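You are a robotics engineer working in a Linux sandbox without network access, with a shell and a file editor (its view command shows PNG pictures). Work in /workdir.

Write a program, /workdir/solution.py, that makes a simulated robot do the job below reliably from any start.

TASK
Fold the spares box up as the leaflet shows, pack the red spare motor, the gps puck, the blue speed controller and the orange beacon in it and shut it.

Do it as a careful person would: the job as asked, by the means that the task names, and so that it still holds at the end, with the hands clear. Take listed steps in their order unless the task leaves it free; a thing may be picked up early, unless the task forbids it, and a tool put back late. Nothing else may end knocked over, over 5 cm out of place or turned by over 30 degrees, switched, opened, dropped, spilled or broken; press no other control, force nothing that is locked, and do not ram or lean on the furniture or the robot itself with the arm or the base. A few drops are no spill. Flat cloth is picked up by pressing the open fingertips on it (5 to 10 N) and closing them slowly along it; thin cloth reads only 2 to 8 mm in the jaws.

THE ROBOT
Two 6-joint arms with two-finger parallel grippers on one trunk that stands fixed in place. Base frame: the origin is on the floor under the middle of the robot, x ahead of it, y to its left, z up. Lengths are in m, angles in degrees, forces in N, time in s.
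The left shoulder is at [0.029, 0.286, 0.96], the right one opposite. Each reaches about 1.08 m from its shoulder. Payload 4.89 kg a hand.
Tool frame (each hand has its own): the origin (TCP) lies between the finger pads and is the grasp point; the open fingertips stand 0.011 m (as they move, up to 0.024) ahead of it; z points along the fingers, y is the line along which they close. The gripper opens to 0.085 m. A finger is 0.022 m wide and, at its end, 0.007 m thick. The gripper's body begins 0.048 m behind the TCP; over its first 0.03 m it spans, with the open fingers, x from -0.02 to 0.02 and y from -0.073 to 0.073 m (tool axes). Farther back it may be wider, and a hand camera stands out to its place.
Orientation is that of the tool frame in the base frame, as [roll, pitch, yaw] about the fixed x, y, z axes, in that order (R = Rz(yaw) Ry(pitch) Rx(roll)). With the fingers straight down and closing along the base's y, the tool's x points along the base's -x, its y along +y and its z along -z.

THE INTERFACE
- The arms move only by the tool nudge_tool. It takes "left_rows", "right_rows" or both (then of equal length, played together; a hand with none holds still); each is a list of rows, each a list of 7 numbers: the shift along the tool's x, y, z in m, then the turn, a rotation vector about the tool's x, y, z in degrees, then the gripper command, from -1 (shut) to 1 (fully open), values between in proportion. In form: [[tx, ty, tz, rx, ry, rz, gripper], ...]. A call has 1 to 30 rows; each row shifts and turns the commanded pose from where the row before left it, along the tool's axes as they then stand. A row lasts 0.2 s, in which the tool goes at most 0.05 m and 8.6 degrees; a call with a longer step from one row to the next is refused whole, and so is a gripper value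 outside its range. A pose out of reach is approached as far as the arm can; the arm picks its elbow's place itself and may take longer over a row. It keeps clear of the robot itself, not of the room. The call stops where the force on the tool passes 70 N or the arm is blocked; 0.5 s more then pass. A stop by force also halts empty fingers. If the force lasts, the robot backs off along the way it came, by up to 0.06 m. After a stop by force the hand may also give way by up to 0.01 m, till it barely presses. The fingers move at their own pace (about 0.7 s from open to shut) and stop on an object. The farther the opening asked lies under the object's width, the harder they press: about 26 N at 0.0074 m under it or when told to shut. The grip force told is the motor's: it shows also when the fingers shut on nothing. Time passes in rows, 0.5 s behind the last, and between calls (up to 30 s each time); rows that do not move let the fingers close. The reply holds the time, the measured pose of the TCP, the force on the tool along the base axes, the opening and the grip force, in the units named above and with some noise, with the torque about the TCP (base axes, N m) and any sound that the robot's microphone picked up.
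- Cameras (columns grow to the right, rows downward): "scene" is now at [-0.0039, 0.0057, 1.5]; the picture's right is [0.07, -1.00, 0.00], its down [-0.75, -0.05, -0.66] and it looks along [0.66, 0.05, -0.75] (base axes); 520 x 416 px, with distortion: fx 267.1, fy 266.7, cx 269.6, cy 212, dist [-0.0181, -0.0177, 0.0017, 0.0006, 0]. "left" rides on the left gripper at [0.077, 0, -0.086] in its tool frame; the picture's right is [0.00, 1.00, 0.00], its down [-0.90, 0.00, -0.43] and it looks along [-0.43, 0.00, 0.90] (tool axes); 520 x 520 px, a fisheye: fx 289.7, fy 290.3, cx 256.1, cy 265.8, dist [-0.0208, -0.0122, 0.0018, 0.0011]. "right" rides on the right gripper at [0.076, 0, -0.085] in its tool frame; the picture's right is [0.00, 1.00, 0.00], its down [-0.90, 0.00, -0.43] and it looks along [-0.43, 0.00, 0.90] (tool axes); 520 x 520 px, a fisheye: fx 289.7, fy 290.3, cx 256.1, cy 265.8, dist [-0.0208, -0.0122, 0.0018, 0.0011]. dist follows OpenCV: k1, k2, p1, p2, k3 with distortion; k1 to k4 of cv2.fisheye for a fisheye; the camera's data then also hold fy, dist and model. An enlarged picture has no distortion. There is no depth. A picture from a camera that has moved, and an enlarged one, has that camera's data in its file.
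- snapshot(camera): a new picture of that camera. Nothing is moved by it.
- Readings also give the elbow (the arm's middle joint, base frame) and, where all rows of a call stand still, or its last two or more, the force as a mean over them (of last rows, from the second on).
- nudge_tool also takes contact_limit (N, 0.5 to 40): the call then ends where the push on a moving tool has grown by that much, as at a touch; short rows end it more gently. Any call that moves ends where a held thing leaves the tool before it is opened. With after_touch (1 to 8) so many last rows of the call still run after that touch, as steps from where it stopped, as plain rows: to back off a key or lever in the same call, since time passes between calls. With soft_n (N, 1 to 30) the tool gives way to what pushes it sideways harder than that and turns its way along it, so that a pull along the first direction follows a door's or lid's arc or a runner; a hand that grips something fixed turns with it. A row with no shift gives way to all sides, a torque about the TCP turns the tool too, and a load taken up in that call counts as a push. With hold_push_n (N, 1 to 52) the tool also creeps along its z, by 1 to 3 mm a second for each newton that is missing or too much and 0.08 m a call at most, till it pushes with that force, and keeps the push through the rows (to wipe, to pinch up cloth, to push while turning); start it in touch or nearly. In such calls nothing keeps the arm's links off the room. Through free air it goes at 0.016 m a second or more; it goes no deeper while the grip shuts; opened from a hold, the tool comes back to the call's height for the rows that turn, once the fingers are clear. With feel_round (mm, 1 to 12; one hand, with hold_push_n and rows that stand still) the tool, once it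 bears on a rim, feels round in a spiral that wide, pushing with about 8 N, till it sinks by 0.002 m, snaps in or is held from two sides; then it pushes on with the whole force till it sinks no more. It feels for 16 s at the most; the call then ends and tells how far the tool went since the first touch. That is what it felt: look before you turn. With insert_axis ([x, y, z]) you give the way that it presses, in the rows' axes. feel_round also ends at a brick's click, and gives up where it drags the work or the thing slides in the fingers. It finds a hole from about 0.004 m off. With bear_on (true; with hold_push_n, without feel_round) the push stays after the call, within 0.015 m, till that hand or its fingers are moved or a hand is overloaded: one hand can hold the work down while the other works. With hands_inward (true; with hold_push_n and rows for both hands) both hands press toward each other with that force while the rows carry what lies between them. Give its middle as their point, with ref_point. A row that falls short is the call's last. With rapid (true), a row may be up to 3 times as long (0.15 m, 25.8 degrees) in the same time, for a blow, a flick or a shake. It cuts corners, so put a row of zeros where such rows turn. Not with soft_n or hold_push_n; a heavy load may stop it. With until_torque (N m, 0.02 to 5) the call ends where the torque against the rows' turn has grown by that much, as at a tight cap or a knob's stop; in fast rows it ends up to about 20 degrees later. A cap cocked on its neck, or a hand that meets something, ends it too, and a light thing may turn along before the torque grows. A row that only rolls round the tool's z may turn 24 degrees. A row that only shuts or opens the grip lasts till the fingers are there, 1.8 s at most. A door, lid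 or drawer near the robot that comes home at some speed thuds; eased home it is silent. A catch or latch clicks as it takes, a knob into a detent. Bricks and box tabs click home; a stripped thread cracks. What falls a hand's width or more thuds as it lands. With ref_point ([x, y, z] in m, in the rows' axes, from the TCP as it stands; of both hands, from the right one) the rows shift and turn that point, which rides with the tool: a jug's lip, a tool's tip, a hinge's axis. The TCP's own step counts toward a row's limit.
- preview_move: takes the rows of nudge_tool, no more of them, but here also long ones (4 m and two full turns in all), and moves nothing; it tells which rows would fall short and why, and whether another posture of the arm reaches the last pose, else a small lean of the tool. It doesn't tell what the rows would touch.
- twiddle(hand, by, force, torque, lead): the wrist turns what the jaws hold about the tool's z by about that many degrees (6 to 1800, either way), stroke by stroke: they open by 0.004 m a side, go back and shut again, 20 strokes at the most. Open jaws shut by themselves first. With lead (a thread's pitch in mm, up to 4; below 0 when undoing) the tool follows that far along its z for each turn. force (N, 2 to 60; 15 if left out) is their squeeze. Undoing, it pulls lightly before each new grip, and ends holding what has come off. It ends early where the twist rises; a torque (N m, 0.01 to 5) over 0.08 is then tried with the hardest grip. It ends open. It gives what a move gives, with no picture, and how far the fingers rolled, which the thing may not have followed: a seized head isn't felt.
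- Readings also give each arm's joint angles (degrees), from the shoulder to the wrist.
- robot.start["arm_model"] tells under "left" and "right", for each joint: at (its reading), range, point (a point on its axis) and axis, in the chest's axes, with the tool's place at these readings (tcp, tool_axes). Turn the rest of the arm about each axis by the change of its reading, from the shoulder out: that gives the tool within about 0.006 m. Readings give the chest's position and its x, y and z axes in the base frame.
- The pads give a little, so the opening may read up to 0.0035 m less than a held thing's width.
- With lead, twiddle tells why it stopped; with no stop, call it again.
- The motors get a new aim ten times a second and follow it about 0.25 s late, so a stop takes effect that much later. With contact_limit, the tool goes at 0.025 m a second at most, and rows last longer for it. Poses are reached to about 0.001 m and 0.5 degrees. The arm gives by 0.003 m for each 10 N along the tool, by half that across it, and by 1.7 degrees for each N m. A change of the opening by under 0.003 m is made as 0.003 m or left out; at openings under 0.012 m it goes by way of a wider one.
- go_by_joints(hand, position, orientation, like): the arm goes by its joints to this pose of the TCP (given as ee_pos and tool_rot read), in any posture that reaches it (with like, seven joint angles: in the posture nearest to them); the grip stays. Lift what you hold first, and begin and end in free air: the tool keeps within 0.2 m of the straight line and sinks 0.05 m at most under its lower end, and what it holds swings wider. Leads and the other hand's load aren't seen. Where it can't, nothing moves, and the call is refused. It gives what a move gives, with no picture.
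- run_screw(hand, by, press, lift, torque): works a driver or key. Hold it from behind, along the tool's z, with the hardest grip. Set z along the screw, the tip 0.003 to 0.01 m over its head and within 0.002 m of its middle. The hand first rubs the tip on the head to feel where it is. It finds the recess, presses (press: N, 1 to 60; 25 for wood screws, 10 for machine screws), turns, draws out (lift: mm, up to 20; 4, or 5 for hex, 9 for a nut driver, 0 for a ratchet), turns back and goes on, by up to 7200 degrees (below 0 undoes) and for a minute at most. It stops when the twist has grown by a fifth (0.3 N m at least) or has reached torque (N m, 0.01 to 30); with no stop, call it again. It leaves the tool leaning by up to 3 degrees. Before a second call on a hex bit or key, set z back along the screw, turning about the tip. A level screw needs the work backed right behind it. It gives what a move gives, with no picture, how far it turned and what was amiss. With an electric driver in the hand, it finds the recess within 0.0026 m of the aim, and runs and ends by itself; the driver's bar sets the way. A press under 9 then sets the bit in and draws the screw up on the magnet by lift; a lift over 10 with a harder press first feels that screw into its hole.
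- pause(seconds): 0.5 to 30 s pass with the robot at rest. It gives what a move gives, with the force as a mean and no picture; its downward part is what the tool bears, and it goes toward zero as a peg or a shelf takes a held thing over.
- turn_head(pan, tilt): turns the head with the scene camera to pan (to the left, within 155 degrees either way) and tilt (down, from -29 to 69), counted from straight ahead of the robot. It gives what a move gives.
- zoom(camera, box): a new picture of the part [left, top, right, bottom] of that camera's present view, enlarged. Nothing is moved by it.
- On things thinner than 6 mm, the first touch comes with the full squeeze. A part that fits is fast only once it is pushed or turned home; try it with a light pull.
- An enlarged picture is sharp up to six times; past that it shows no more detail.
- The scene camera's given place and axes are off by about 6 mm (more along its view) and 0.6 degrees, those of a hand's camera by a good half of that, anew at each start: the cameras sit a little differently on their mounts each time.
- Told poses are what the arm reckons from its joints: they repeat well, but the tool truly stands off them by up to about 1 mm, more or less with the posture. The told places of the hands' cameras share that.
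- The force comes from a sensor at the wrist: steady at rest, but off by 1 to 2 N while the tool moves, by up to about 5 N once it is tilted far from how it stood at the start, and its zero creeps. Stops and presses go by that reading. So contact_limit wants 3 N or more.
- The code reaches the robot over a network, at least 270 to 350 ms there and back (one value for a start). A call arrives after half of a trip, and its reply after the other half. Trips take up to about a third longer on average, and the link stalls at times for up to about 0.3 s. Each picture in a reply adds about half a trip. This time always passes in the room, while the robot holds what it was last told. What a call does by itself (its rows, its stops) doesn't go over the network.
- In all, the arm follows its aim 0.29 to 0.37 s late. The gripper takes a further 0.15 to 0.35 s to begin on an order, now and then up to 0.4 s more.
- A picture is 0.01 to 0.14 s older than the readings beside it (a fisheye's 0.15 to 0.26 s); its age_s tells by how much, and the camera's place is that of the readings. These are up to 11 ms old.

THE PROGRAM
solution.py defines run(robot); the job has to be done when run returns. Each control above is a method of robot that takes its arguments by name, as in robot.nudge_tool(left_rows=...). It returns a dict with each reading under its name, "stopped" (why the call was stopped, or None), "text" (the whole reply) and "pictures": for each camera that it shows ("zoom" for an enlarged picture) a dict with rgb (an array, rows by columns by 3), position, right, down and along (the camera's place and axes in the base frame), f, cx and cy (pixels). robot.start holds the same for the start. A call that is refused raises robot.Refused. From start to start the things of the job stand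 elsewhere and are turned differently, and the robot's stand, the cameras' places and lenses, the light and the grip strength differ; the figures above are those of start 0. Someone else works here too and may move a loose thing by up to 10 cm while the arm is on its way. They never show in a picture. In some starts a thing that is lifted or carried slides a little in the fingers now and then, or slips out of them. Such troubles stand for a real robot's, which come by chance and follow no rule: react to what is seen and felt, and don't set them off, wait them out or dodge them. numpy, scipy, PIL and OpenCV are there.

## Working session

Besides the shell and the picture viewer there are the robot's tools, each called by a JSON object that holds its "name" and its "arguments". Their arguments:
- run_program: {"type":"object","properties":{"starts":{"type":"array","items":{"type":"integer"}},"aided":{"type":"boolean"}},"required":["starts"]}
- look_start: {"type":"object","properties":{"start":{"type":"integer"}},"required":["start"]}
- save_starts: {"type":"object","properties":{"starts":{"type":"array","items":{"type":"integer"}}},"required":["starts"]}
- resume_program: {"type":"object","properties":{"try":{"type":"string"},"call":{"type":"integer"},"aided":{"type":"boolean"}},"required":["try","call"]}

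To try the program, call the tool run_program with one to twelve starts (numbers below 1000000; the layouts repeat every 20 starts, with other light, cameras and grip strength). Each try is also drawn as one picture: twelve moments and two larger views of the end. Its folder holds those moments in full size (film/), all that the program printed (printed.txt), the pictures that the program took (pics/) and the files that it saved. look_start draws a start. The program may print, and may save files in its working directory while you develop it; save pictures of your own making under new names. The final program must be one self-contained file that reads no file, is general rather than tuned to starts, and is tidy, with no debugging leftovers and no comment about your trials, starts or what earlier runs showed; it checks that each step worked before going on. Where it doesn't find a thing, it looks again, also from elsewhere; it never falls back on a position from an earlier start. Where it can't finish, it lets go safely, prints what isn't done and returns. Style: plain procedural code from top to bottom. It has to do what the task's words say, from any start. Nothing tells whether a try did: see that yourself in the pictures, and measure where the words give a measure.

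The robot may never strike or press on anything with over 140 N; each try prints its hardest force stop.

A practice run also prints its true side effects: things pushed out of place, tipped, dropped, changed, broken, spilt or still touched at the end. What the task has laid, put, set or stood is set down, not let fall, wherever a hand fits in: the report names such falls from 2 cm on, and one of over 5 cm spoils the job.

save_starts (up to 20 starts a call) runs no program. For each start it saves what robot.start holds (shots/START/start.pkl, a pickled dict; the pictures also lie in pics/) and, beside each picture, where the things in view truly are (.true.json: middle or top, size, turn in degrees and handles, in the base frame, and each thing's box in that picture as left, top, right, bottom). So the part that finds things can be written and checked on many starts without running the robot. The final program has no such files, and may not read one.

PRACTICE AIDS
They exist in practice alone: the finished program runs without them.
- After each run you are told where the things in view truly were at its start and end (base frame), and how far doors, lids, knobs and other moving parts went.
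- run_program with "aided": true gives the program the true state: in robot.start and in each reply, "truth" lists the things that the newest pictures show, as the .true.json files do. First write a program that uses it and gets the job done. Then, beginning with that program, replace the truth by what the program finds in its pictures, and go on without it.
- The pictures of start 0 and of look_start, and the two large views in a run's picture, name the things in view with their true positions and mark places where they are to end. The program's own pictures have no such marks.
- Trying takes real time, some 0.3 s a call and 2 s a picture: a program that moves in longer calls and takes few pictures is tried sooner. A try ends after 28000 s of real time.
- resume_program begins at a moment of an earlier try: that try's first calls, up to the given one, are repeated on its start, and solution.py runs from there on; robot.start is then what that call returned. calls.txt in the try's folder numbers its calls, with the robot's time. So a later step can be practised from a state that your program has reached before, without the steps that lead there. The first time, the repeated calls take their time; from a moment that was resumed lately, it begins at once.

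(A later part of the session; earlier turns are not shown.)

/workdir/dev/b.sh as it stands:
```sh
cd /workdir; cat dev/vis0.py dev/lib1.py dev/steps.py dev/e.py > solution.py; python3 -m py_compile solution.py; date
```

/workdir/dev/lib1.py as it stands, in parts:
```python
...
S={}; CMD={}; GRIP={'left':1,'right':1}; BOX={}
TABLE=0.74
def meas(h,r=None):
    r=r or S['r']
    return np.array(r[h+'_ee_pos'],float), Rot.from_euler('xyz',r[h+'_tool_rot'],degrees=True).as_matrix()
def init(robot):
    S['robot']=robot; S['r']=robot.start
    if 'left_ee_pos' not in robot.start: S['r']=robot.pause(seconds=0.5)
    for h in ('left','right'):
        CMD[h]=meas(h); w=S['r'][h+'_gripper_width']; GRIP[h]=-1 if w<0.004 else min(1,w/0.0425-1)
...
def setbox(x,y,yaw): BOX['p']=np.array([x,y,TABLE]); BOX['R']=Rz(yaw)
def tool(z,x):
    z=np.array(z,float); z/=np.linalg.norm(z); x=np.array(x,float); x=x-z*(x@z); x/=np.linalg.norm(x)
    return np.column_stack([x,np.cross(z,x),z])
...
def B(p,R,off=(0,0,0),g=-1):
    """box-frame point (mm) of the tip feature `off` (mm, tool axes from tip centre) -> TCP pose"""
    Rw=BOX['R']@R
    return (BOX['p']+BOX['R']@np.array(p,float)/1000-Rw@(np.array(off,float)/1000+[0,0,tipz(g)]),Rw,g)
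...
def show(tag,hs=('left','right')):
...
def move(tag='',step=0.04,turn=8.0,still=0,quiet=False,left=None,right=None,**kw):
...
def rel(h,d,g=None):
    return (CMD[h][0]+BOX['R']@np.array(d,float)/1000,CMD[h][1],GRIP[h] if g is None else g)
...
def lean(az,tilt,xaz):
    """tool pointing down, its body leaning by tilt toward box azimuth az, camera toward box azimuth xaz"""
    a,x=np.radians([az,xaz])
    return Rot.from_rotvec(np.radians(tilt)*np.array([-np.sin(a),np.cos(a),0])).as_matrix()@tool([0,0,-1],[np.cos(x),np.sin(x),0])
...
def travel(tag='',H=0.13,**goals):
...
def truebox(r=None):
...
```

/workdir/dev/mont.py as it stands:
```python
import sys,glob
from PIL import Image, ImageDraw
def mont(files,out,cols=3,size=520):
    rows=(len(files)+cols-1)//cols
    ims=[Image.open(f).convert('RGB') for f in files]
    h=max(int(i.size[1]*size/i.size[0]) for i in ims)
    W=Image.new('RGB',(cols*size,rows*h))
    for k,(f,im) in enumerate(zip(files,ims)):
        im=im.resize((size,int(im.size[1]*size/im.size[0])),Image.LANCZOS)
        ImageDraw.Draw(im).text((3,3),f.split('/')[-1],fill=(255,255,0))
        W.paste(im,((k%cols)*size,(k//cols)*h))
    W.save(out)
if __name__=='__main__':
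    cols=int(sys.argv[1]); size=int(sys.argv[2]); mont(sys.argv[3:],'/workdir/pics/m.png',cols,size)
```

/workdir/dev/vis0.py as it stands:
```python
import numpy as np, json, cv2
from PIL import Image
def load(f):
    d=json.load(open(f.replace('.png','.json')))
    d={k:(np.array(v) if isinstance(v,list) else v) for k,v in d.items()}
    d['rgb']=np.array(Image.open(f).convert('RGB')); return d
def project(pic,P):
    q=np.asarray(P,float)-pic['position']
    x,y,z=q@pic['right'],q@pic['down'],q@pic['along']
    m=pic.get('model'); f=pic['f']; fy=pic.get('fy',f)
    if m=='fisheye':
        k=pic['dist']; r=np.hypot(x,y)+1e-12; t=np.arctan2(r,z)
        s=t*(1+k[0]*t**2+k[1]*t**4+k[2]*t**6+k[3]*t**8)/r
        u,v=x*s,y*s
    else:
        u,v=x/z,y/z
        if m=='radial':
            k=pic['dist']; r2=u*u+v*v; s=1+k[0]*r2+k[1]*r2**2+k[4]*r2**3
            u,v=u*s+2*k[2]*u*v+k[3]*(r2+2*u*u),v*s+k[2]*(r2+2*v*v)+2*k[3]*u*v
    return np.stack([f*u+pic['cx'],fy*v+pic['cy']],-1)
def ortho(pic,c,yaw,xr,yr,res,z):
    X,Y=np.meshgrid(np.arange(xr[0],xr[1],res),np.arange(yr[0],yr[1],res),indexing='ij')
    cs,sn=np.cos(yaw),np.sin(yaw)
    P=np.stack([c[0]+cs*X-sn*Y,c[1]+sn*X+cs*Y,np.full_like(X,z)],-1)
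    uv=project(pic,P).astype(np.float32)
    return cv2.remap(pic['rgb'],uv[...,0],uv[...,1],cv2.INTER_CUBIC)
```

View /workdir/pics/top.png

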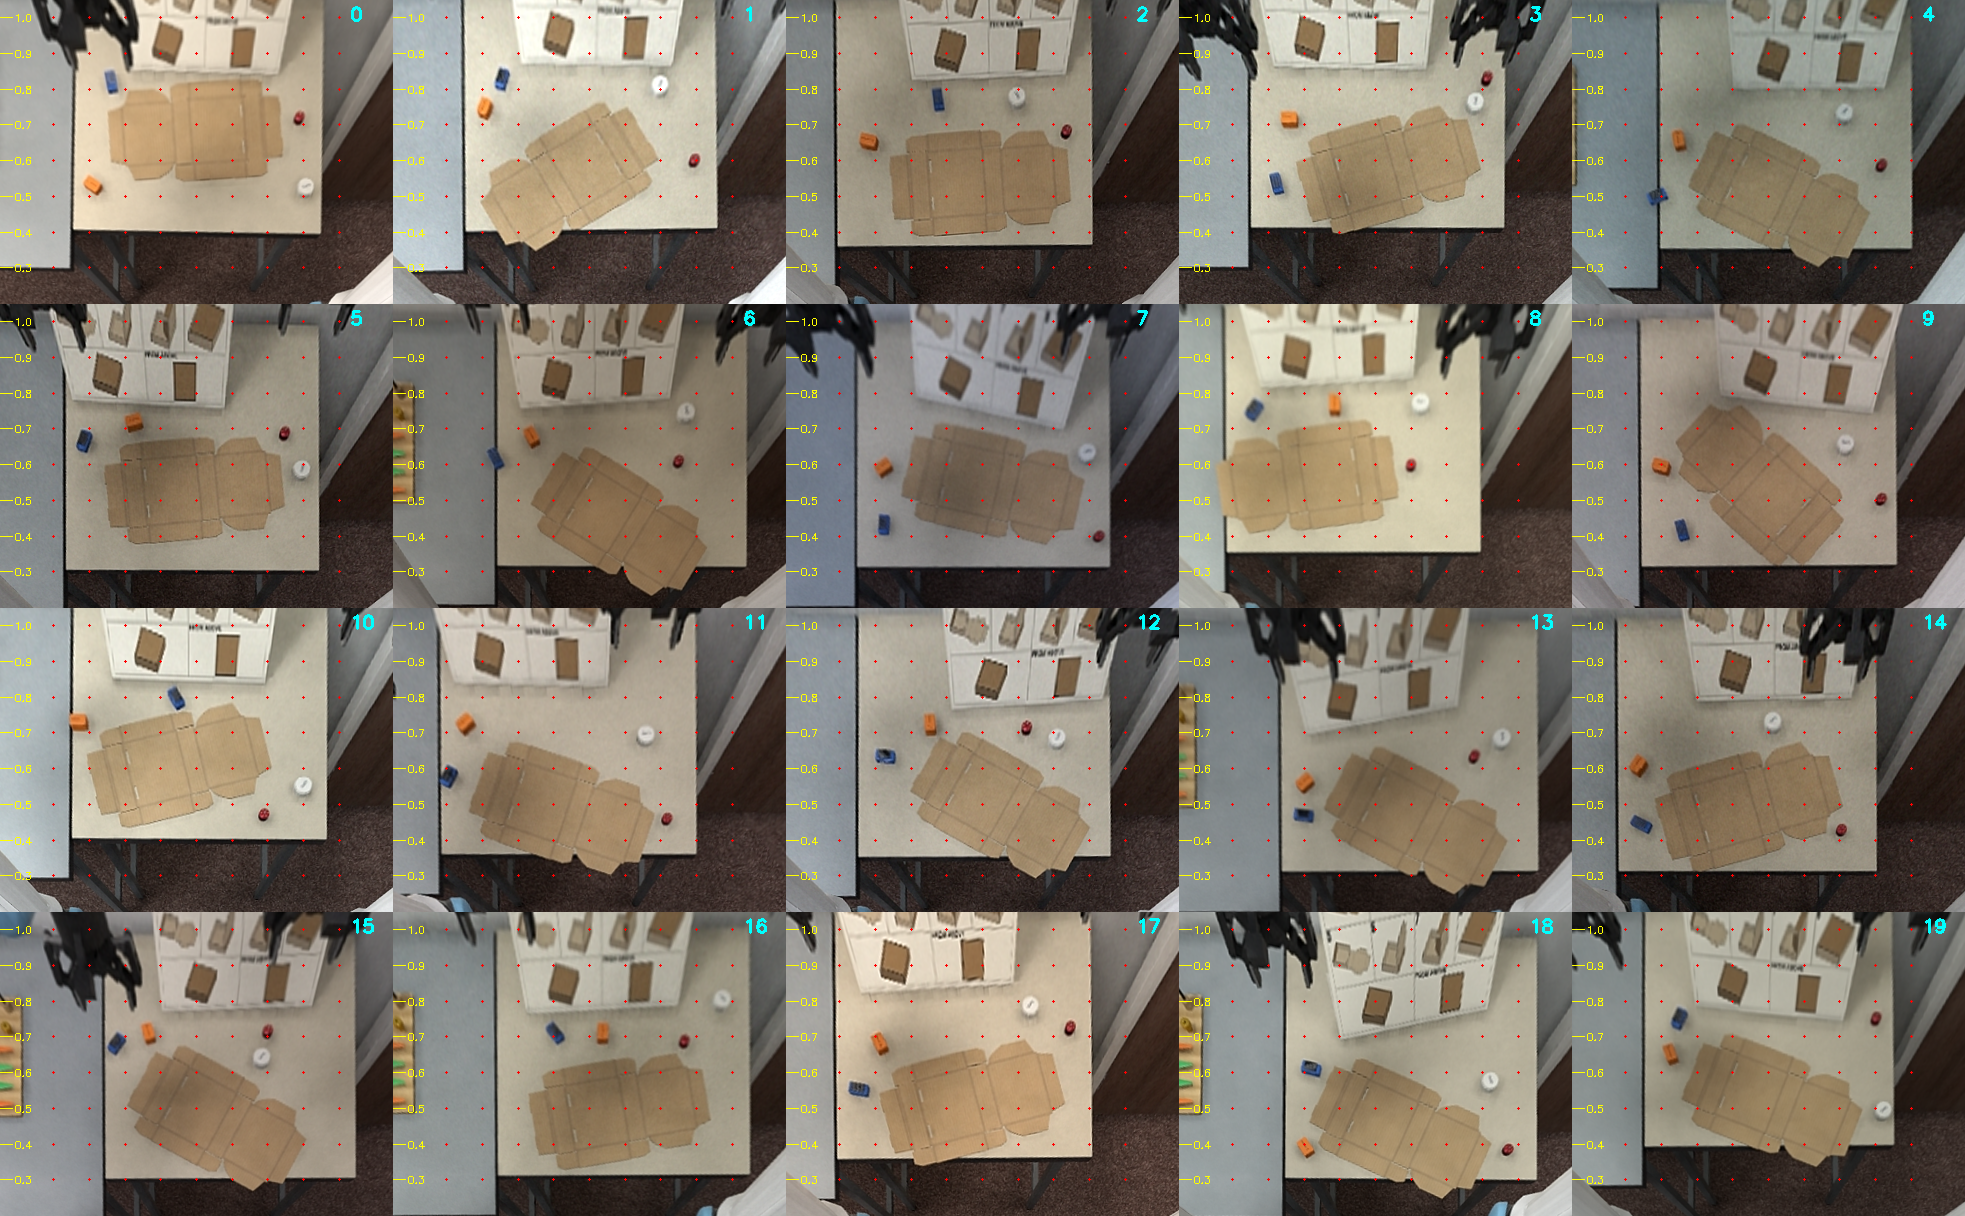

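View /workdir/start0/pics/000_scene.png

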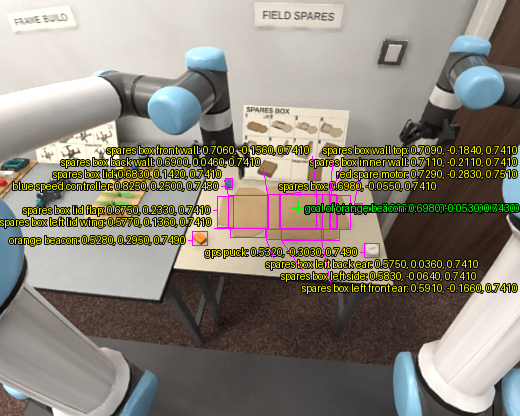

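```bash
cd /workdir; cat > dev/e.py <<'EOF'
def W(x,y,z,az,g=-1):
    a=np.radians(az); return (np.array([x,y,TABLE+z]),tool([0,0,-1],[np.cos(a),np.sin(a),0]),g)
def run(robot):
    t0=time.time()
    init(robot); setbox(0.5,0,180)
    travel('park',H=0.25,left=W(0.45,0.40,0.25,180),right=W(0.45,-0.40,0.25,180))
    r=robot.snapshot(camera='scene'); truebox(r)
    sc=r['pictures']['scene']
    c=BOX['p']+BOX['R']@[0,0.065,0]
    uv=project(sc,c); w=0.33*sc['f']/np.linalg.norm(c-sc['position'])
    robot.zoom(camera='scene',box=[uv[0]-w,uv[1]-0.8*w,uv[0]+w,uv[1]+0.8*w])
    uv=project(sc,[0.58,0,0.74]); w=0.5*sc['f']/0.95
    robot.zoom(camera='scene',box=[uv[0]-w,uv[1]-0.8*w,uv[0]+w,uv[1]+0.8*w])
    for az,dx in ((180,0.03),(90,0)):
        travel('v',H=0.2,left=W(c[0]+dx,c[1]+0.13,0.2,az),right=W(c[0]+dx,c[1]-0.13,0.2,-az))
        move('',quiet=True,still=2,left=rel('left',[0,0,0]))
        robot.snapshot(camera='left'); robot.snapshot(camera='right')
    lidright=BOX['R'][1,1]<0
    fr,re=('left','right') if lidright else ('right','left')
    sg=1
    for N,step,g,mode in ((6,0.005,-1,'hp'),(15,0.005,-1,'hp'),(15,0.015,-1,'hp'),(4,0.01,-1,'pos'),(10,0.01,0.3,'hp'),(25,0.01,-1,'hp')):
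        Rf,Rr=lean(0,0,-90),lean(0,0,90)
        travel('go',H=0.03,**{fr:B([0,-60,10],Rf,g=g),re:B([0,170,10],Rr,g=g)})
        move('',quiet=True,**{fr:B([0,-60,3-N/2.3],Rf,g=g),re:B([0,170,3-N/2.3],Rr,g=g)},step=0.004,still=3)
        show('pressed')
        p0=BOX['p'].copy(); R0=BOX['R'].copy()
        d=np.array([0.03,0,0])*sg*(1 if c[0]<0.55 else -1); sg=-sg
        kw={'hold_push_n':N} if mode=='hp' else {}
        move('drag',step=step,still=2,**{h:(CMD[h][0]+d,CMD[h][1],g) for h in CMD},**kw)
        move('',quiet=True,still=2,**{h:rel(h,[0,0,20]) for h in CMD})
        for h in CMD: CMD[h]=meas(h)
        truebox(robot.snapshot(camera='scene'))
        print('RES',N,step,g,mode,'asked',d*1000,'got',((BOX['p']-p0)*1000).round(1),((BOX['p']+BOX['R']@[0,.17,0]-p0-R0@[0,.17,0])*1000).round(1))
    print('t',S['r']['t'],'real',time.time()-t0,t0)
EOF
sh dev/b.sh
```

```text
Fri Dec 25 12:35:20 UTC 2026
```

{"name": "run_program", "arguments": {"starts": [0,7,9,10], "aided": true}}

```text
start 0: the program ran to its end; ended at 69 s after 42 calls; force stops 1, the hardest at 70 N; side effects: none; picture: runs/037_start0/film.png
truly, at the start (base frame, m): spares box middle [0.698, -0.055, 0.741], turned 5.0 degrees; red spare motor middle [0.729, -0.283, 0.751], turned 52.0 degrees; spares box inside top [0.698, -0.053, 0.743], turned 5.0 degrees; gps puck middle [0.532, -0.303, 0.749], turned 104.0 degrees; blue speed controller middle [0.825, 0.25, 0.748], turned 11.0 degrees; orange beacon middle [0.528, 0.295, 0.749], turned 56.0 degrees; spares box left lid wing middle [0.577, 0.136, 0.741], turned to 0.0 degrees (shut 90.0, open 0.0); spares box left back ear middle [0.575, 0.036, 0.741], turned to 0.0 degrees (shut 90.0, open 0.0);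 spares box lid middle [0.683, 0.142, 0.741], turned to 0.0 degrees (shut 90.0, open 0.0); spares box lid flap middle [0.675, 0.233, 0.741], turned to 0.0 degrees (shut 90.0, open 0.0); spares box inner wall middle [0.711, -0.211, 0.741], turned to 0.0 degrees (shut 90.0, open 0.0); spares box back wall middle [0.69, 0.046, 0.741], turned to -0.0 degrees (shut 90.0, open 0.0); spares box wall top middle [0.709, -0.184, 0.741], turned to -0.0 degrees (shut 90.0, open 0.0); spares box front wall middle [0.706, -0.156, 0.741], turned to -0.0 degrees (shut 90.0, open 0.0); spares box left side middle [0.583, -0.064, 0.741], turned to 0.0 degrees (shut 90.0, open 0.0); spares box left front ear middle [0.591, -0.166, 0.741], turned to -0.0 degrees (shut 90.0, open 0.0)
truly, at the end (base frame, m): spares box middle [0.701, -0.055, 0.742], turned 4.0 degrees; red spare motor middle [0.729, -0.283, 0.751], turned 52.0 degrees; spares box inside top [0.701, -0.053, 0.743], turned 4.0 degrees; gps puck middle [0.532, -0.303, 0.749], turned 104.0 degrees; blue speed controller middle [0.825, 0.25, 0.748], turned 11.0 degrees; orange beacon middle [0.528, 0.295, 0.749], turned 56.0 degrees; spares box lid middle [0.686, 0.142, 0.741], turned to 0.0 degrees (shut 90.0, open 0.0); spares box front wall middle [0.708, -0.156, 0.742], turned to 0.0 degrees (shut 90.0, open 0.0); spares box back wall middle [0.693, 0.046, 0.742], turned to -0.0 degrees (shut 90.0, open 0.0); spares box wall top middle [0.711, -0.184, 0.742], turned to 0.0 degrees (shut 90.0, open 0.0); spares box inner wall middle [0.713, -0.211, 0.742], turned to 0.0 degrees (shut 90.0, open 0.0); spares box right lid wing middle [0.791, 0.152, 0.742], turned to 0.7 degrees (shut 90.0, open 0.0); spares box left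 lid wing middle [0.581, 0.137, 0.742], turned to 0.4 degrees (shut 90.0, open 0.0); spares box lid flap middle [0.679, 0.233, 0.742], turned to 0.5 degrees (shut 90.0, open 0.0); spares box right front ear middle [0.824, -0.149, 0.742], turned to 0.0 degrees (shut 90.0, open 0.0); spares box right side middle [0.817, -0.047, 0.742], turned to 0.3 degrees (shut 90.0, open 0.0)
truly, parts that move: spares box left lid wing turns from 90 (shut) to 0 (open) degrees: 0 at the start, 0 to 0.4 on the way, 0.4 at the end; spares box left back ear turns from 90 (shut) to 0 (open) degrees: 0 at the start, 0 to 0 on the way, 0 at the end; spares box lid turns from 90 (shut) to 0 (open) degrees: 0 at the start, 0 to 0.1 on the way, 0 at the end; spares box lid flap turns from 90 (shut) to 0 (open) degrees: 0 at the start, 0 to 0.5 on the way, 0.5 at the end; spares box inner wall turns from 90 (shut) to 0 (open) degrees: 0 at the start, 0 to 0 on the way, 0 at the end; spares box back wall turns from 90 (shut) to 0 (open) degrees: -0 at the start, -0.1 to -0 on the way, -0 at the end; spares box wall top turns from 90 (shut) to 0 (open) degrees: -0 at the start, -0 to -0 on the way, 0 at the end; spares box front wall turns from 90 (shut) to 0 (open) degrees: -0 at the start, -0 to 0.2 on the way, 0 at the end
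 -0.  -0.] got [-20.   -0.1   0. ] [-20.4  -0.1   0. ]
[10] go |l -0.4,169.8,9.9 e -0.4,-0.2,-0.1 F 0.0,0.1,-0.2 w0 |r 0.0,-59.4,10.1 e -0.0,0.6,0.1 F -0.5,0.3,0.2 w0
[11] pressed |l -0.4,169.9,2.6 e -0.4,-0.1,6.1 F -2.4,1.7,12.3 w0 |r 0.4,-59.2,2.8 e 0.3,0.9,6.3 F -3.3,-0.6,12.5 w0
[12] drag |l 28.7,166.7,2.6 e -1.2,-0.9,6.1 F -6.4,0.5,13.2 w0 |r 29.7,-61.0,2.5 e -0.3,1.4,6.0 F -5.1,1.1,14.2 w0
box 0.7029 -0.0552 4.41 8
RES 15 0.005 -1 hp asked [30.  0.  0.] got [24.9 -0.3  0. ] [25.4 -0.3  0. ]
[14] go |l -0.8,169.9,10.3 e -0.8,-0.1,0.3 F 0.3,-0.2,-0.2 w0 |r -0.3,-59.4,10.1 e -0.3,0.6,0.1 F 1.3,0.8,-0.4 w0
[15] pressed |l -0.9,170.1,2.5 e -0.9,0.1,6.0 F -2.6,0.9,12.2 w0 |r -0.4,-59.5,2.7 e -0.4,0.5,6.2 F -2.6,-0.3,12.4 w0
[16] drag |l -26.5,172.2,2.4 e 3.2,-0.0,5.9 F 6.4,-0.2,14.1 w0 |r -26.6,-57.9,2.6 e 3.0,-0.2,6.1 F 5.0,-0.4,13.7 w0
box 0.682 -0.0552 4.46 8
RES 15 0.015 -1 hp asked [-30.  -0.  -0.] got [-21.   0.   0.] [-21.1   0.    0. ]
[18] go |l -0.2,170.1,10.1 e -0.1,0.1,0.1 F -0.2,-0.2,0.0 w0 |r 0.3,-60.3,10.4 e 0.4,-0.3,0.4 F 0.0,0.6,0.0 w0
[19] pressed |l 0.0,170.0,2.8 e 0.1,0.0,1.5 F 0.0,0.7,3.2 w0 |r 0.3,-60.3,2.5 e 0.3,-0.3,1.2 F -0.0,0.3,2.0 w0
[20] drag |l 29.8,168.0,2.7 e -0.2,0.3,1.4 F -1.8,-0.7,2.6 w0 |r 30.0,-62.2,2.6 e 0.1,0.1,1.3 F -1.1,0.8,2.6 w0
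box 0.694 -0.0551 4.28 7
RES 4 0.01 -1 pos asked [30.  0.  0.] got [12.1  0.1  0. ] [12.6  0.2  0. ]
[22] go |l 0.0,169.7,10.0 e 0.0,-0.3,-0.0 F -0.1,-0.3,-0.1 w56 |r 1.0,-60.5,10.7 e 0.9,-0.5,0.7 F 0.7,0.2,-0.1 w55
[23] pressed |l 0.3,169.5,2.6 e 0.3,-0.5,3.9 F -1.3,1.4,8.2 w56 |r 0.7,-60.4,2.7 e 0.7,-0.4,4.0 F -0.7,0.1,7.7 w56
[24] drag |l -26.8,171.4,2.4 e 2.9,-0.8,3.7 F 4.7,0.3,8.6 w57 |r -26.8,-58.6,2.1 e 2.7,-0.8,3.4 F 2.4,-0.9,9.6 w57
box 0.6807 -0.0545 4.87 7
RES 10 0.01 0.3 hp asked [-30.  -0.  -0.] got [-13.3   0.6   0. ] [-15.    0.4   0. ]
[26] go |l -0.4,170.2,10.4 e -0.3,0.2,0.4 F -0.2,-0.5,-0.8 w0 |r 0.2,-59.5,10.3 e 0.1,0.5,0.3 F 0.0,0.2,0.3 w0
[27] pressed |l -0.7,170.3,2.4 e -0.8,0.3,10.2 F -4.6,2.3,21.5 w0 |r 0.1,-59.5,2.3 e -0.1,0.6,10.1 F -4.7,-1.4,20.1 w0
[28] drag |l 23.7,167.0,2.7 e 0.0,0.0,0.0 F -10.7,0.9,26.6 w0 |r 23.4,-61.1,2.9 e 0.0,0.0,0.0 F -8.3,1.1,23.9 w0 STOP stopped in row 5 (right hand): the force on the tool passed its limit at 70 N (the readings are from after the stop); the commanded pose is now the me
box 0.701 -0.0552 4.32 8
RES 25 0.01 -1 hp asked [30.  0.  0.] got [20.3 -0.7  0. ] [21.9 -0.6  0. ]
t 67.9 real 210.20778131484985 1798202271.0449803

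start 7: the program ran to its end; ended at 65 s after 42 calls; force stops 1, the hardest at 70 N; side effects: none; picture: runs/037_start7/film.png
truly, at the start (base frame, m): spares box middle [0.55, 0.035, 0.741], turned 167.0 degrees; red spare motor middle [0.388, -0.318, 0.751], turned -168.0 degrees; spares box inside top [0.549, 0.034, 0.743], turned 167.0 degrees; gps puck middle [0.617, -0.285, 0.749], turned -74.0 degrees; blue speed controller middle [0.422, 0.277, 0.748], turned 177.0 degrees; orange beacon middle [0.578, 0.276, 0.749], turned 126.0 degrees; spares box left lid wing middle [0.608, -0.183, 0.741], turned to 0.0 degrees (shut 90.0, open 0.0); spares box lid middle [0.506, -0.157, 0.741], turned to 0.0 degrees (shut 90.0, open 0.0); spares box left back ear middle [0.64, -0.089, 0.741], turned to 0.0 degrees (shut 90.0, open 0.0); spares box lid flap middle [0.485, -0.246, 0.741], turned to 0.0 degrees (shut 90.0, open 0.0); spares box back wall middle [0.527, -0.063, 0.741], turned to -0.0 degrees (shut 90.0, open 0.0); spares box right front ear middle [0.459, 0.161, 0.741], turned to -0.0 degrees (shut 90.0, open 0.0); spares box inner wall middle [0.585, 0.188, 0.741], turned to -0.0 degrees (shut 90.0, open 0.0); spares box wall top middle [0.578, 0.161, 0.741], turned to -0.0 degrees (shut 90.0, open 0.0); spares box right lid wing middle [0.402, -0.136, 0.741], turned to 0.0 degrees (shut 90.0, open 0.0); box leaflet middle [0.828, -0.039, 0.873], turned -103.0 degrees
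truly, at the end (base frame, m): spares box middle [0.535, 0.035, 0.742], turned 166.0 degrees; red spare motor middle [0.388, -0.318, 0.751], turned -168.0 degrees; spares box inside top [0.534, 0.034, 0.743], turned 166.0 degrees; gps puck middle [0.617, -0.285, 0.749], turned -74.0 degrees; blue speed controller middle [0.422, 0.277, 0.748], turned 177.0 degrees; orange beacon middle [0.578, 0.276, 0.749], turned 126.0 degrees; spares box lid middle [0.488, -0.156, 0.742], turned to -0.0 degrees (shut 90.0, open 0.0); spares box front wall middle [0.559, 0.134, 0.742], turned to 0.1 degrees (shut 90.0, open 0.0); spares box back wall middle [0.511, -0.063, 0.742], turned to -0.0 degrees (shut 90.0, open 0.0); spares box wall top middle [0.565, 0.161, 0.742], turned to -0.0 degrees (shut 90.0, open 0.0); spares box inner wall middle [0.572, 0.187, 0.742], turned to -0.0 degrees (shut 90.0, open 0.0); spares box right lid wing middle [0.385, -0.134, 0.742], turned to 0.9 degrees (shut 90.0, open 0.0); spares box right front ear middle [0.446, 0.162, 0.742], turned to 0.1 degrees (shut 90.0, open 0.0); spares box lid flap middle [0.466, -0.245, 0.742], turned to 0.7 degrees (shut 90.0, open 0.0); spares box left lid wing middle [0.59, -0.184, 0.742], turned to 0.6 degrees (shut 90.0, open 0.0); spares box right side middle [0.422, 0.063, 0.742], turned to 0.1 degrees (shut 90.0, open 0.0)
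truly, parts that move: spares box left lid wing turns from 90 (shut) to 0 (open) degrees: 0 at the start, 0 to 0.6 on the way, 0.6 at the end; spares box lid turns from 90 (shut) to 0 (open) degrees: 0 at the start, 0 to 0.1 on the way, -0 at the end; spares box left back ear turns from 90 (shut) to 0 (open) degrees: 0 at the start, 0 to 0 on the way, 0 at the end; spares box lid flap turns from 90 (shut) to 0 (open) degrees: 0 at the start, 0 to 0.7 on the way, 0.7 at the end; spares box back wall turns from 90 (shut) to 0 (open) degrees: -0 at the start, -0.1 to -0 on the way, -0 at the end; spares box right front ear turns from 90 (shut) to 0 (open) degrees: -0 at the start, -0 to 0.1 on the way, 0.1 at the end; spares box inner wall turns from 90 (shut) to 0 (open) degrees: -0 at the start, -0 to -0 on the way, -0 at the end; spares box wall top turns from 90 (shut) to 0 (open) degrees: -0 at the start, -0 to -0 on the way, -0 at the end
 e 0.6,-0.8,-0.3 F 0.5,-0.4,0.3 w0
[11] pressed |l -0.3,-59.9,3.2 e -0.4,0.1,6.7 F 3.0,-1.0,13.5 w0 |r -0.1,169.0,3.1 e -0.0,-1.0,6.6 F 3.9,2.7,17.2 w0
[12] drag |l 25.1,-53.9,3.0 e -3.9,-0.4,6.5 F -7.0,-1.8,15.2 w0 |r 26.3,175.3,3.2 e -2.8,-1.1,6.7 F -5.0,-0.5,14.7 w0
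box 0.5475 0.035 166.97 8
RES 15 0.005 -1 hp asked [-30.  -0.  -0.] got [-19.9  -0.8   0. ] [-21.7  -0.4   0. ]
[14] go |l -0.2,-59.7,9.6 e -0.1,0.3,-0.4 F 0.6,-0.3,0.2 w0 |r -0.2,169.5,9.8 e -0.2,-0.5,-0.2 F 0.5,-0.3,0.3 w0
[15] pressed |l -0.4,-59.9,3.1 e -0.2,0.2,6.6 F 4.3,-1.4,16.2 w0 |r -0.2,169.4,3.0 e -0.2,-0.6,6.5 F 3.5,2.7,17.3 w0
[16] drag |l -15.7,-63.1,3.3 e 0.0,0.0,0.0 F 0.1,-0.1,0.1 w0 |r -17.0,165.6,3.4 e 0.0,0.0,0.0 F -0.5,-0.1,1.8 w0 STOP stopped in row 3 (left hand): the force on the tool passed its limit at 70 N (the readings are from after the stop); the commanded pose is now the mea
box 0.5604 0.035 167.05 7
RES 15 0.015 -1 hp asked [30.  0.  0.] got [12.9 -0.   0. ] [13.1 -0.1  0. ]
[18] go |l -0.0,-59.6,10.3 e -0.1,0.4,0.3 F -0.2,-0.3,0.7 w0 |r -0.2,169.4,9.8 e -0.3,-0.6,-0.2 F 0.1,-0.1,0.7 w0
[19] pressed |l -0.1,-59.4,3.1 e -0.2,0.6,1.8 F 0.4,0.0,3.4 w0 |r 0.3,169.4,3.5 e 0.3,-0.6,2.2 F 1.5,0.4,5.3 w0
[20] drag |l 28.4,-53.5,2.9 e -0.8,-0.2,1.6 F -2.3,-0.8,6.0 w0 |r 28.6,176.4,3.3 e -0.6,-0.3,2.0 F -1.8,-1.1,5.3 w0
box 0.5449 0.0344 166.41 8
RES 4 0.01 -1 pos asked [-30.  -0.  -0.] got [-15.5  -0.6   0. ] [-17.3  -0.1   0. ]
[22] go |l -0.7,-59.6,9.9 e -0.7,0.4,-0.1 F 0.2,0.1,-0.1 w56 |r 0.3,169.8,10.5 e 0.2,-0.3,0.5 F 0.4,-0.1,0.4 w56
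[23] pressed |l -0.8,-59.8,2.9 e -0.9,0.2,4.2 F 1.5,0.9,10.0 w56 |r -0.2,169.8,3.3 e -0.2,-0.2,4.6 F 0.7,0.8,10.8 w56
[24] drag |l -11.3,-62.2,3.3 e 0.0,0.0,0.0 F 0.0,0.4,2.8 w56 |r -10.6,167.3,3.8 e 0.0,0.0,0.0 F 0.9,-1.0,3.3 w55 STOP stopped in row 3 (left hand): the held thing left the tool; the commanded pose is now the measured one
box 0.5533 0.0357 167.09 8
RES 10 0.01 0.3 hp asked [30.  0.  0.] got [8.4 1.3 0. ] [10.3  0.8  0. ]
[26] go |l 0.0,-59.8,9.8 e 0.0,0.3,-0.2 F -0.7,0.1,0.6 w0 |r -0.2,169.9,9.9 e -0.2,-0.1,-0.1 F -0.0,0.1,0.2 w0
[27] pressed |l 0.1,-59.7,2.8 e 0.1,0.4,10.6 F 7.9,-1.3,26.7 w0 |r 0.1,169.8,2.7 e 0.2,-0.2,10.5 F 4.6,3.8,27.7 w0
[28] drag |l 22.6,-53.9,2.8 e -6.1,-0.6,10.6 F -8.9,-2.4,24.4 w0 |r 23.3,174.7,3.1 e -5.4,-1.9,10.9 F -10.0,-2.2,24.1 w0
box 0.5349 0.0353 166.32 8
RES 25 0.01 -1 hp asked [-30.  -0.  -0.] got [-18.3  -0.4   0. ] [-20.5   0.1   0. ]
t 64.6 real 210.03852438926697 1798202270.8163211

start 9: the program ran to its end; ended at 67 s after 42 calls; force stops 2, the hardest at 70 N; side effects: spares box is still touched; spares box lid is still touched; picture: runs/037_start9/film.png
truly, at the start (base frame, m): spares box middle [0.491, -0.018, 0.741], turned -43.0 degrees; red spare motor middle [0.483, -0.307, 0.751], turned -82.0 degrees; spares box inside top [0.492, -0.017, 0.743], turned -43.0 degrees; gps puck middle [0.632, -0.209, 0.749], turned 79.0 degrees; blue speed controller middle [0.404, 0.239, 0.748], turned 14.0 degrees; orange beacon middle [0.576, 0.293, 0.749], turned 73.0 degrees; spares box lid flap middle [0.687, 0.194, 0.741], turned to 0.0 degrees (shut 90.0, open 0.0); box leaflet middle [0.844, -0.089, 0.873], turned -97.0 degrees; spares box lid middle [0.625, 0.127, 0.741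], turned to 0.0 degrees (shut 90.0, open 0.0); spares box left lid wing middle [0.55, 0.201, 0.741], turned to 0.0 degrees (shut 90.0, open 0.0); spares box right side middle [0.576, -0.097, 0.741], turned to 0.0 degrees (shut 90.0, open 0.0); spares box right lid wing middle [0.705, 0.057, 0.741], turned to 0.0 degrees (shut 90.0, open 0.0); spares box right front ear middle [0.507, -0.172, 0.741], turned to -0.0 degrees (shut 90.0, open 0.0); spares box right back ear middle [0.645, -0.023, 0.741], turned to 0.0 degrees (shut 90.0, open 0.0); spares box back wall middle [0.56, 0.056, 0.741], turned to -0.0 degrees (shut 90.0, open 0.0); spares box left back ear middle [0.474, 0.135, 0.741], turned to 0.0 degrees (shut 90.0, open 0.0)
truly, at the end (base frame, m): spares box middle [0.48, -0.012, 0.742], turned -45.0 degrees; red spare motor middle [0.483, -0.307, 0.751], turned -82.0 degrees; spares box inside top [0.481, -0.011, 0.743], turned -45.0 degrees; gps puck middle [0.632, -0.209, 0.749], turned 79.0 degrees; blue speed controller middle [0.404, 0.239, 0.748], turned 14.0 degrees; orange beacon middle [0.576, 0.293, 0.749], turned 73.0 degrees; spares box lid middle [0.62, 0.126, 0.741], turned to 0.0 degrees (shut 90.0, open 0.0); spares box front wall middle [0.408, -0.083, 0.742], turned to 0.4 degrees (shut 90.0, open 0.0); spares box back wall middle [0.552, 0.059, 0.742], turned to -0.0 degrees (shut 90.0, open 0.0); spares box wall top middle [0.388, -0.103, 0.742], turned to 0.0 degrees (shut 90.0, open 0.0); spares box inner wall middle [0.369, -0.122, 0.742], turned to 0.0 degrees (shut 90.0, open 0.0); spares box left lid wing middle [0.548, 0.204, 0.742], turned to 1.1 degrees (shut 90.0, open 0.0); spares box right lid wing middle [0.697, 0.053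, 0.742], turned to 1.5 degrees (shut 90.0, open 0.0); spares box left front ear middle [0.326, -0.002, 0.742], turned to 0.1 degrees (shut 90.0, open 0.0); spares box lid flap middle [0.685, 0.191, 0.742], turned to 0.1 degrees (shut 90.0, open 0.0); spares box right front ear middle [0.489, -0.167, 0.742], turned to 0.2 degrees (shut 90.0, open 0.0)
truly, parts that move: spares box lid flap turns from 90 (shut) to 0 (open) degrees: 0 at the start, 0 to 0.1 on the way, 0.1 at the end; spares box lid turns from 90 (shut) to 0 (open) degrees: 0 at the start, 0 to 0.2 on the way, 0 at the end; spares box left lid wing turns from 90 (shut) to 0 (open) degrees: 0 at the start, 0 to 1.1 on the way, 1.1 at the end; spares box right side turns from 90 (shut) to 0 (open) degrees: 0 at the start, 0 to 0.3 on the way, 0.3 at the end; spares box right lid wing turns from 90 (shut) to 0 (open) degrees: 0 at the start, 0 to 1.5 on the way, 1.5 at the end; spares box right front ear turns from 90 (shut) to 0 (open) degrees: -0 at the start, -0 to 0.2 on the way, 0.2 at the end; spares box right back ear turns from 90 (shut) to 0 (open) degrees: 0 at the start, 0 to 0 on the way, 0 at the end; spares box back wall turns from 90 (shut) to 0 (open) degrees: -0 at the start, -0.2 to -0 on the way, -0 at the end
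 0.8  0. ] [19.4  0.4  0. ]
[10] go |l 0.4,170.1,10.8 e 0.4,0.1,0.8 F -0.1,0.3,0.0 w0 |r -0.3,-59.6,9.6 e -0.3,0.4,-0.4 F -0.0,0.6,0.9 w0
[11] pressed |l 0.4,170.2,3.0 e 0.3,0.2,6.5 F -3.5,-0.9,15.0 w0 |r -0.3,-59.4,2.8 e -0.3,0.6,6.3 F -1.2,-3.4,18.1 w0
[12] drag |l -18.8,151.9,3.0 e 2.8,2.2,6.5 F 4.2,3.5,13.3 w0 |r -20.5,-78.2,2.8 e 1.3,2.1,6.3 F 4.1,3.9,14.6 w0
box 0.4893 -0.0171 -43.19 7
RES 15 0.005 -1 hp asked [-30.  -0.  -0.] got [-20.8   0.1   0. ] [-20.5  -0.2   0. ]
[14] go |l -0.4,170.3,9.9 e -0.4,0.3,-0.1 F -0.6,-0.2,0.3 w0 |r -0.3,-59.6,10.0 e -0.3,0.4,-0.0 F -0.2,-0.1,0.4 w0
[15] pressed |l -0.5,170.3,3.0 e -0.6,0.3,6.5 F -3.4,-0.8,15.5 w0 |r -0.2,-59.4,2.9 e -0.2,0.6,6.4 F -0.4,-3.6,15.3 w0
[16] drag |l 9.2,178.0,3.5 e 0.0,0.0,0.0 F 0.3,-0.3,3.7 w0 |r 7.1,-52.4,3.0 e 0.0,0.0,0.0 F -1.4,-2.0,5.1 w0 STOP stopped in row 3 (right hand): the force on the tool passed its limit at 70 N (the readings are from after the stop); the commanded pose is now the me
box 0.5 -0.0164 -43.77 7
RES 15 0.015 -1 hp asked [30.  0.  0.] got [10.7  0.7  0. ] [12.  -0.5  0. ]
[18] go |l -0.5,169.8,10.2 e -0.5,-0.2,0.2 F -0.2,0.1,0.0 w0 |r -0.3,-59.8,9.9 e -0.3,0.2,-0.1 F -0.1,1.0,1.2 w0
[19] pressed |l -0.6,169.7,3.4 e -0.6,-0.3,2.1 F -1.4,-0.5,5.5 w0 |r -0.1,-59.8,3.0 e -0.1,0.2,1.7 F -0.2,-0.2,4.6 w0
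[20] drag |l -21.3,149.7,3.5 e 0.2,0.4,2.2 F 1.2,1.6,4.7 w0 |r -22.0,-80.2,2.9 e -0.4,0.5,1.6 F 2.1,1.9,5.9 w0
box 0.4836 -0.0168 -43.6 7
RES 4 0.01 -1 pos asked [-30.  -0.  -0.] got [-16.4  -0.4   0. ] [-16.8  -0.1   0. ]
[22] go |l 0.3,170.4,9.7 e 0.4,0.4,-0.3 F -0.1,-0.2,0.2 w55 |r 0.9,-60.1,9.2 e 0.7,-0.1,-0.8 F -0.1,0.2,0.7 w56
[23] pressed |l 0.4,170.2,3.3 e 0.4,0.2,4.6 F -1.3,-0.5,9.2 w56 |r 0.6,-60.2,2.9 e 0.5,-0.2,4.2 F -0.9,-2.3,10.7 w56
[24] drag |l 21.9,190.0,3.0 e 0.3,-0.7,4.3 F -3.1,-3.3,9.8 w56 |r 21.0,-39.5,2.8 e -0.7,-0.2,4.1 F -1.3,-3.5,9.8 w56
box 0.5033 -0.0125 -44.38 8
RES 10 0.01 0.3 hp asked [30.  0.  0.] got [19.7  4.3  0. ] [21.4  2.8  0. ]
[26] go |l -0.2,169.8,10.5 e -0.2,-0.2,0.5 F 0.2,0.4,0.0 w0 |r -0.1,-60.4,10.5 e -0.1,-0.4,0.5 F 0.6,-0.1,0.4 w0
[27] pressed |l -0.2,169.6,3.1 e -0.2,-0.4,10.9 F -6.0,-1.6,25.5 w0 |r -0.1,-60.8,2.7 e -0.2,-0.8,10.5 F -0.3,-4.8,25.7 w0
[28] drag |l -16.9,152.1,3.0 e 4.1,2.9,10.8 F 6.8,4.5,24.6 w0 |r -18.0,-75.6,2.8 e 3.1,5.0,10.6 F 6.6,9.6,25.3 w0
box 0.4801 -0.0122 -45.26 7
RES 25 0.01 -1 hp asked [-30.  -0.  -0.] got [-23.3   0.3   0. ] [-21.4  -1.5   0. ]
t 66.6 real 230.59303998947144 1798202271.6019988

start 10: the program ran to its end; ended at 65 s after 42 calls; force stops 1, the hardest at 70 N; side effects: none; picture: runs/037_start10/film.png
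truly, at the start (base frame, m): spares box middle [0.6, 0.118, 0.741], turned -166.0 degrees; red spare motor middle [0.47, -0.177, 0.751], turned 29.0 degrees; spares box inside top [0.6, 0.117, 0.743], turned -166.0 degrees; gps puck middle [0.548, -0.283, 0.749], turned 141.0 degrees; blue speed controller middle [0.792, 0.065, 0.748], turned 31.0 degrees; orange beacon middle [0.722, 0.331, 0.749], turned -89.0 degrees; spares box left front ear middle [0.687, 0.246, 0.741], turned to -0.0 degrees (shut 90.0, open 0.0); spares box lid flap middle [0.67, -0.162, 0.741], turned to 0.0 degrees (shut 90.0, open 0.0); spares box inner wall middle [0.562, 0.27, 0.741], turned to 0.0 degrees (shut 90.0, open 0.0); spares box wall top middle [0.568, 0.244, 0.741], turned to -0.0 degrees (shut 90.0, open 0.0); gps mast middle [0.877, 0.617, 0.79], turned 90.0 degrees; spares box front wall middle [0.575, 0.216, 0.741], turned to -0.0 degrees (shut 90.0, open 0.0); spares box right lid wing middle [0.546, -0.102, 0.741], turned to 0.0 degrees (shut 90.0, open 0.0); gold thumb nut middle [0.812, 0.615, 0.759], turned 90.0 degrees; spares box lid middle [0.647, -0.073, 0.741], turned to 0.0 degrees (shut 90.0, open 0.0); spares box left side middle [0.712, 0.146, 0.741], turned to 0.0 degrees (shut 90.0, open 0.0)
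truly, at the end (base frame, m): spares box middle [0.592, 0.12, 0.742], turned -166.0 degrees; red spare motor middle [0.47, -0.177, 0.751], turned 29.0 degrees; spares box inside top [0.592, 0.118, 0.743], turned -166.0 degrees; gps puck middle [0.548, -0.283, 0.749], turned 141.0 degrees; blue speed controller middle [0.792, 0.065, 0.748], turned 31.0 degrees; orange beacon middle [0.722, 0.331, 0.749], turned -89.0 degrees; spares box lid middle [0.64, -0.071, 0.741], turned to 0.0 degrees (shut 90.0, open 0.0); spares box front wall middle [0.567, 0.218, 0.742], turned to 0.1 degrees (shut 90.0, open 0.0); spares box back wall middle [0.617, 0.022, 0.742], turned to -0.0 degrees (shut 90.0, open 0.0); spares box wall top middle [0.56, 0.245, 0.742], turned to -0.0 degrees (shut 90.0, open 0.0); spares box inner wall middle [0.554, 0.272, 0.742], turned to -0.0 degrees (shut 90.0, open 0.0); spares box right lid wing middle [0.539, -0.1, 0.742], turned to 0.5 degrees (shut 90.0, open 0.0); spares box left lid wing middle [0.744, -0.048, 0.742], turned to 0.8 degrees (shut 90.0, open 0.0); spares box lid flap middle [0.663, -0.16, 0.742], turned to 0.5 degrees (shut 90.0, open 0.0); spares box right front ear middle [0.454, 0.191, 0.742], turned to 0.1 degrees (shut 90.0, open 0.0); spares box left front ear middle [0.679, 0.248, 0.742], turned to 0.1 degrees (shut 90.0, open 0.0)
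truly, parts that move: spares box left front ear turns from 90 (shut) to 0 (open) degrees: -0 at the start, -0 to 0.1 on the way, 0.1 at the end; spares box lid flap turns from 90 (shut) to 0 (open) degrees: 0 at the start, 0 to 0.5 on the way, 0.5 at the end; spares box inner wall turns from 90 (shut) to 0 (open) degrees: 0 at the start, 0 to 0 on the way, -0 at the end; spares box wall top turns from 90 (shut) to 0 (open) degrees: -0 at the start, -0 to -0 on the way, -0 at the end; spares box front wall turns from 90 (shut) to 0 (open) degrees: -0 at the start, -0 to 0.1 on the way, 0.1 at the end; spares box right lid wing turns from 90 (shut) to 0 (open) degrees: 0 at the start, 0 to 0.5 on the way, 0.5 at the end; spares box lid turns from 90 (shut) to 0 (open) degrees: 0 at the start, 0 to 0.1 on the way, 0 at the end; spares box left side turns from 90 (shut) to 0 (open) degrees: 0 at the start, 0 to 0.2 on the way, 0.2 at the end
.  -0.  -0.] got [-17.8   0.1   0. ] [-19.5  -0.3   0. ]
[10] go |l -0.7,-59.7,11.0 e -0.7,0.2,1.0 F -0.1,-0.2,0.3 w0 |r 0.4,170.1,10.1 e 0.3,0.1,0.1 F 0.7,0.2,0.2 w0
[11] pressed |l -0.6,-59.8,3.1 e -0.5,0.2,6.6 F 2.2,-1.5,14.6 w0 |r 0.1,170.0,2.8 e 0.1,-0.0,6.3 F 4.3,1.8,13.2 w0
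[12] drag |l -29.5,-52.4,3.1 e -0.3,0.6,6.6 F 4.6,-2.0,14.1 w0 |r -28.0,176.5,2.4 e 1.1,-0.5,5.9 F 6.3,-2.0,15.2 w0
box 0.6056 0.1181 -165.93 8
RES 15 0.005 -1 hp asked [30.  0.  0.] got [23.6 -0.3  0. ] [25.   0.1  0. ]
[14] go |l 0.0,-60.1,10.5 e -0.1,-0.0,0.5 F -0.2,0.1,0.1 w0 |r -0.6,170.4,10.1 e -0.6,0.4,0.1 F 0.4,0.5,-0.6 w0
[15] pressed |l -0.2,-60.1,2.9 e -0.4,-0.1,6.4 F 2.6,-1.7,14.3 w0 |r -0.6,170.4,2.8 e -0.6,0.4,6.3 F 3.7,0.9,12.3 w0
[16] drag |l 24.8,-66.2,3.0 e -4.1,1.1,6.5 F -5.7,1.3,15.8 w0 |r 25.1,163.7,2.6 e -3.8,1.0,6.1 F -5.2,2.6,13.9 w0
box 0.5891 0.1184 -166.42 8
RES 15 0.015 -1 hp asked [-30.  -0.  -0.] got [-16.5   0.3   0. ] [-17.9  -0.1   0. ]
[18] go |l -0.1,-60.1,9.8 e -0.0,-0.1,-0.2 F 0.2,-0.3,0.1 w0 |r -0.8,170.3,10.1 e -0.7,0.3,0.1 F 0.9,-0.7,-0.5 w0
[19] pressed |l -0.2,-60.2,3.2 e -0.2,-0.2,1.9 F 0.8,-0.5,4.8 w0 |r -0.9,170.4,2.6 e -0.7,0.4,1.3 F 1.1,0.3,2.5 w0
[20] drag |l -28.4,-53.3,3.1 e 0.7,-0.3,1.8 F 2.6,-1.2,6.7 w0 |r -29.8,176.8,2.8 e -0.5,-0.3,1.5 F 1.5,0.2,2.0 w0
box 0.6011 0.1184 -166.18 7
RES 4 0.01 -1 pos asked [30.  0.  0.] got [12. -0.  0.] [12.6  0.1  0. ]
[22] go |l -0.4,-59.6,9.7 e -0.4,0.4,-0.3 F -0.6,0.2,0.1 w55 |r 0.2,169.6,9.9 e 0.2,-0.4,-0.1 F 0.9,-0.1,-0.1 w55
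[23] pressed |l -0.6,-59.8,2.9 e -0.6,0.2,4.2 F 1.0,-1.6,11.1 w57 |r -0.6,169.7,2.6 e -0.6,-0.3,3.9 F 1.3,0.5,8.9 w56
[24] drag |l 27.3,-66.0,2.5 e -1.6,1.1,3.8 F -2.2,0.8,10.2 w57 |r 26.4,162.9,2.4 e -2.5,-0.1,3.7 F -3.3,1.4,9.6 w56
box 0.5869 0.1199 -166.4 7
RES 10 0.01 0.3 hp asked [-30.  -0.  -0.] got [-14.1   1.4   0. ] [-14.8   1.3   0. ]
[26] go |l 0.4,-59.7,10.3 e 0.4,0.3,0.3 F -0.4,0.2,0.3 w0 |r 0.4,170.0,10.2 e 0.4,0.0,0.2 F 0.6,-0.0,-0.4 w0
[27] pressed |l -0.1,-59.6,2.8 e -0.0,0.4,10.6 F 5.2,-2.9,26.4 w0 |r 0.4,170.1,2.3 e 0.4,0.1,10.1 F 6.4,2.0,21.1 w0
[28] drag |l -3.7,-58.8,3.0 e 0.0,0.0,0.0 F 2.6,-0.5,5.2 w0 |r -3.5,170.3,2.8 e 0.0,0.0,0.0 F 2.1,0.2,4.5 w0 STOP stopped in row 3 (left hand): the force on the tool passed its limit at 70 N (the readings are from after the stop); the commanded pose is now the mea
box 0.592 0.12 -165.74 7
RES 25 0.01 -1 hp asked [30.  0.  0.] got [5.1 0.1 0. ] [6.9 0.6 0. ]
t 64.0 real 215.85284113883972 1798202271.9415667
```

```bash
cd /workdir; ls runs/037_start7/pics | grep png | tr '\n' ' '; python3 dev/mont.py 4 480 $(ls runs/037_start7/pics/*.png | grep -v 000_ | sed -n '2,3p;4p;6p') $(ls runs/037_start9/pics/*.png | grep -v 000_ | sed -n '2,3p;5p;7p')
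```

```text
000_left.png 000_right.png 000_scene.png 002_scene.png 003_zoom.png 004_zoom.png 008_left.png 009_right.png 013_left.png 014_right.png 020_scene.png 026_scene.png 032_scene.png 038_scene.png 044_scene.png 050_scene.png 
```

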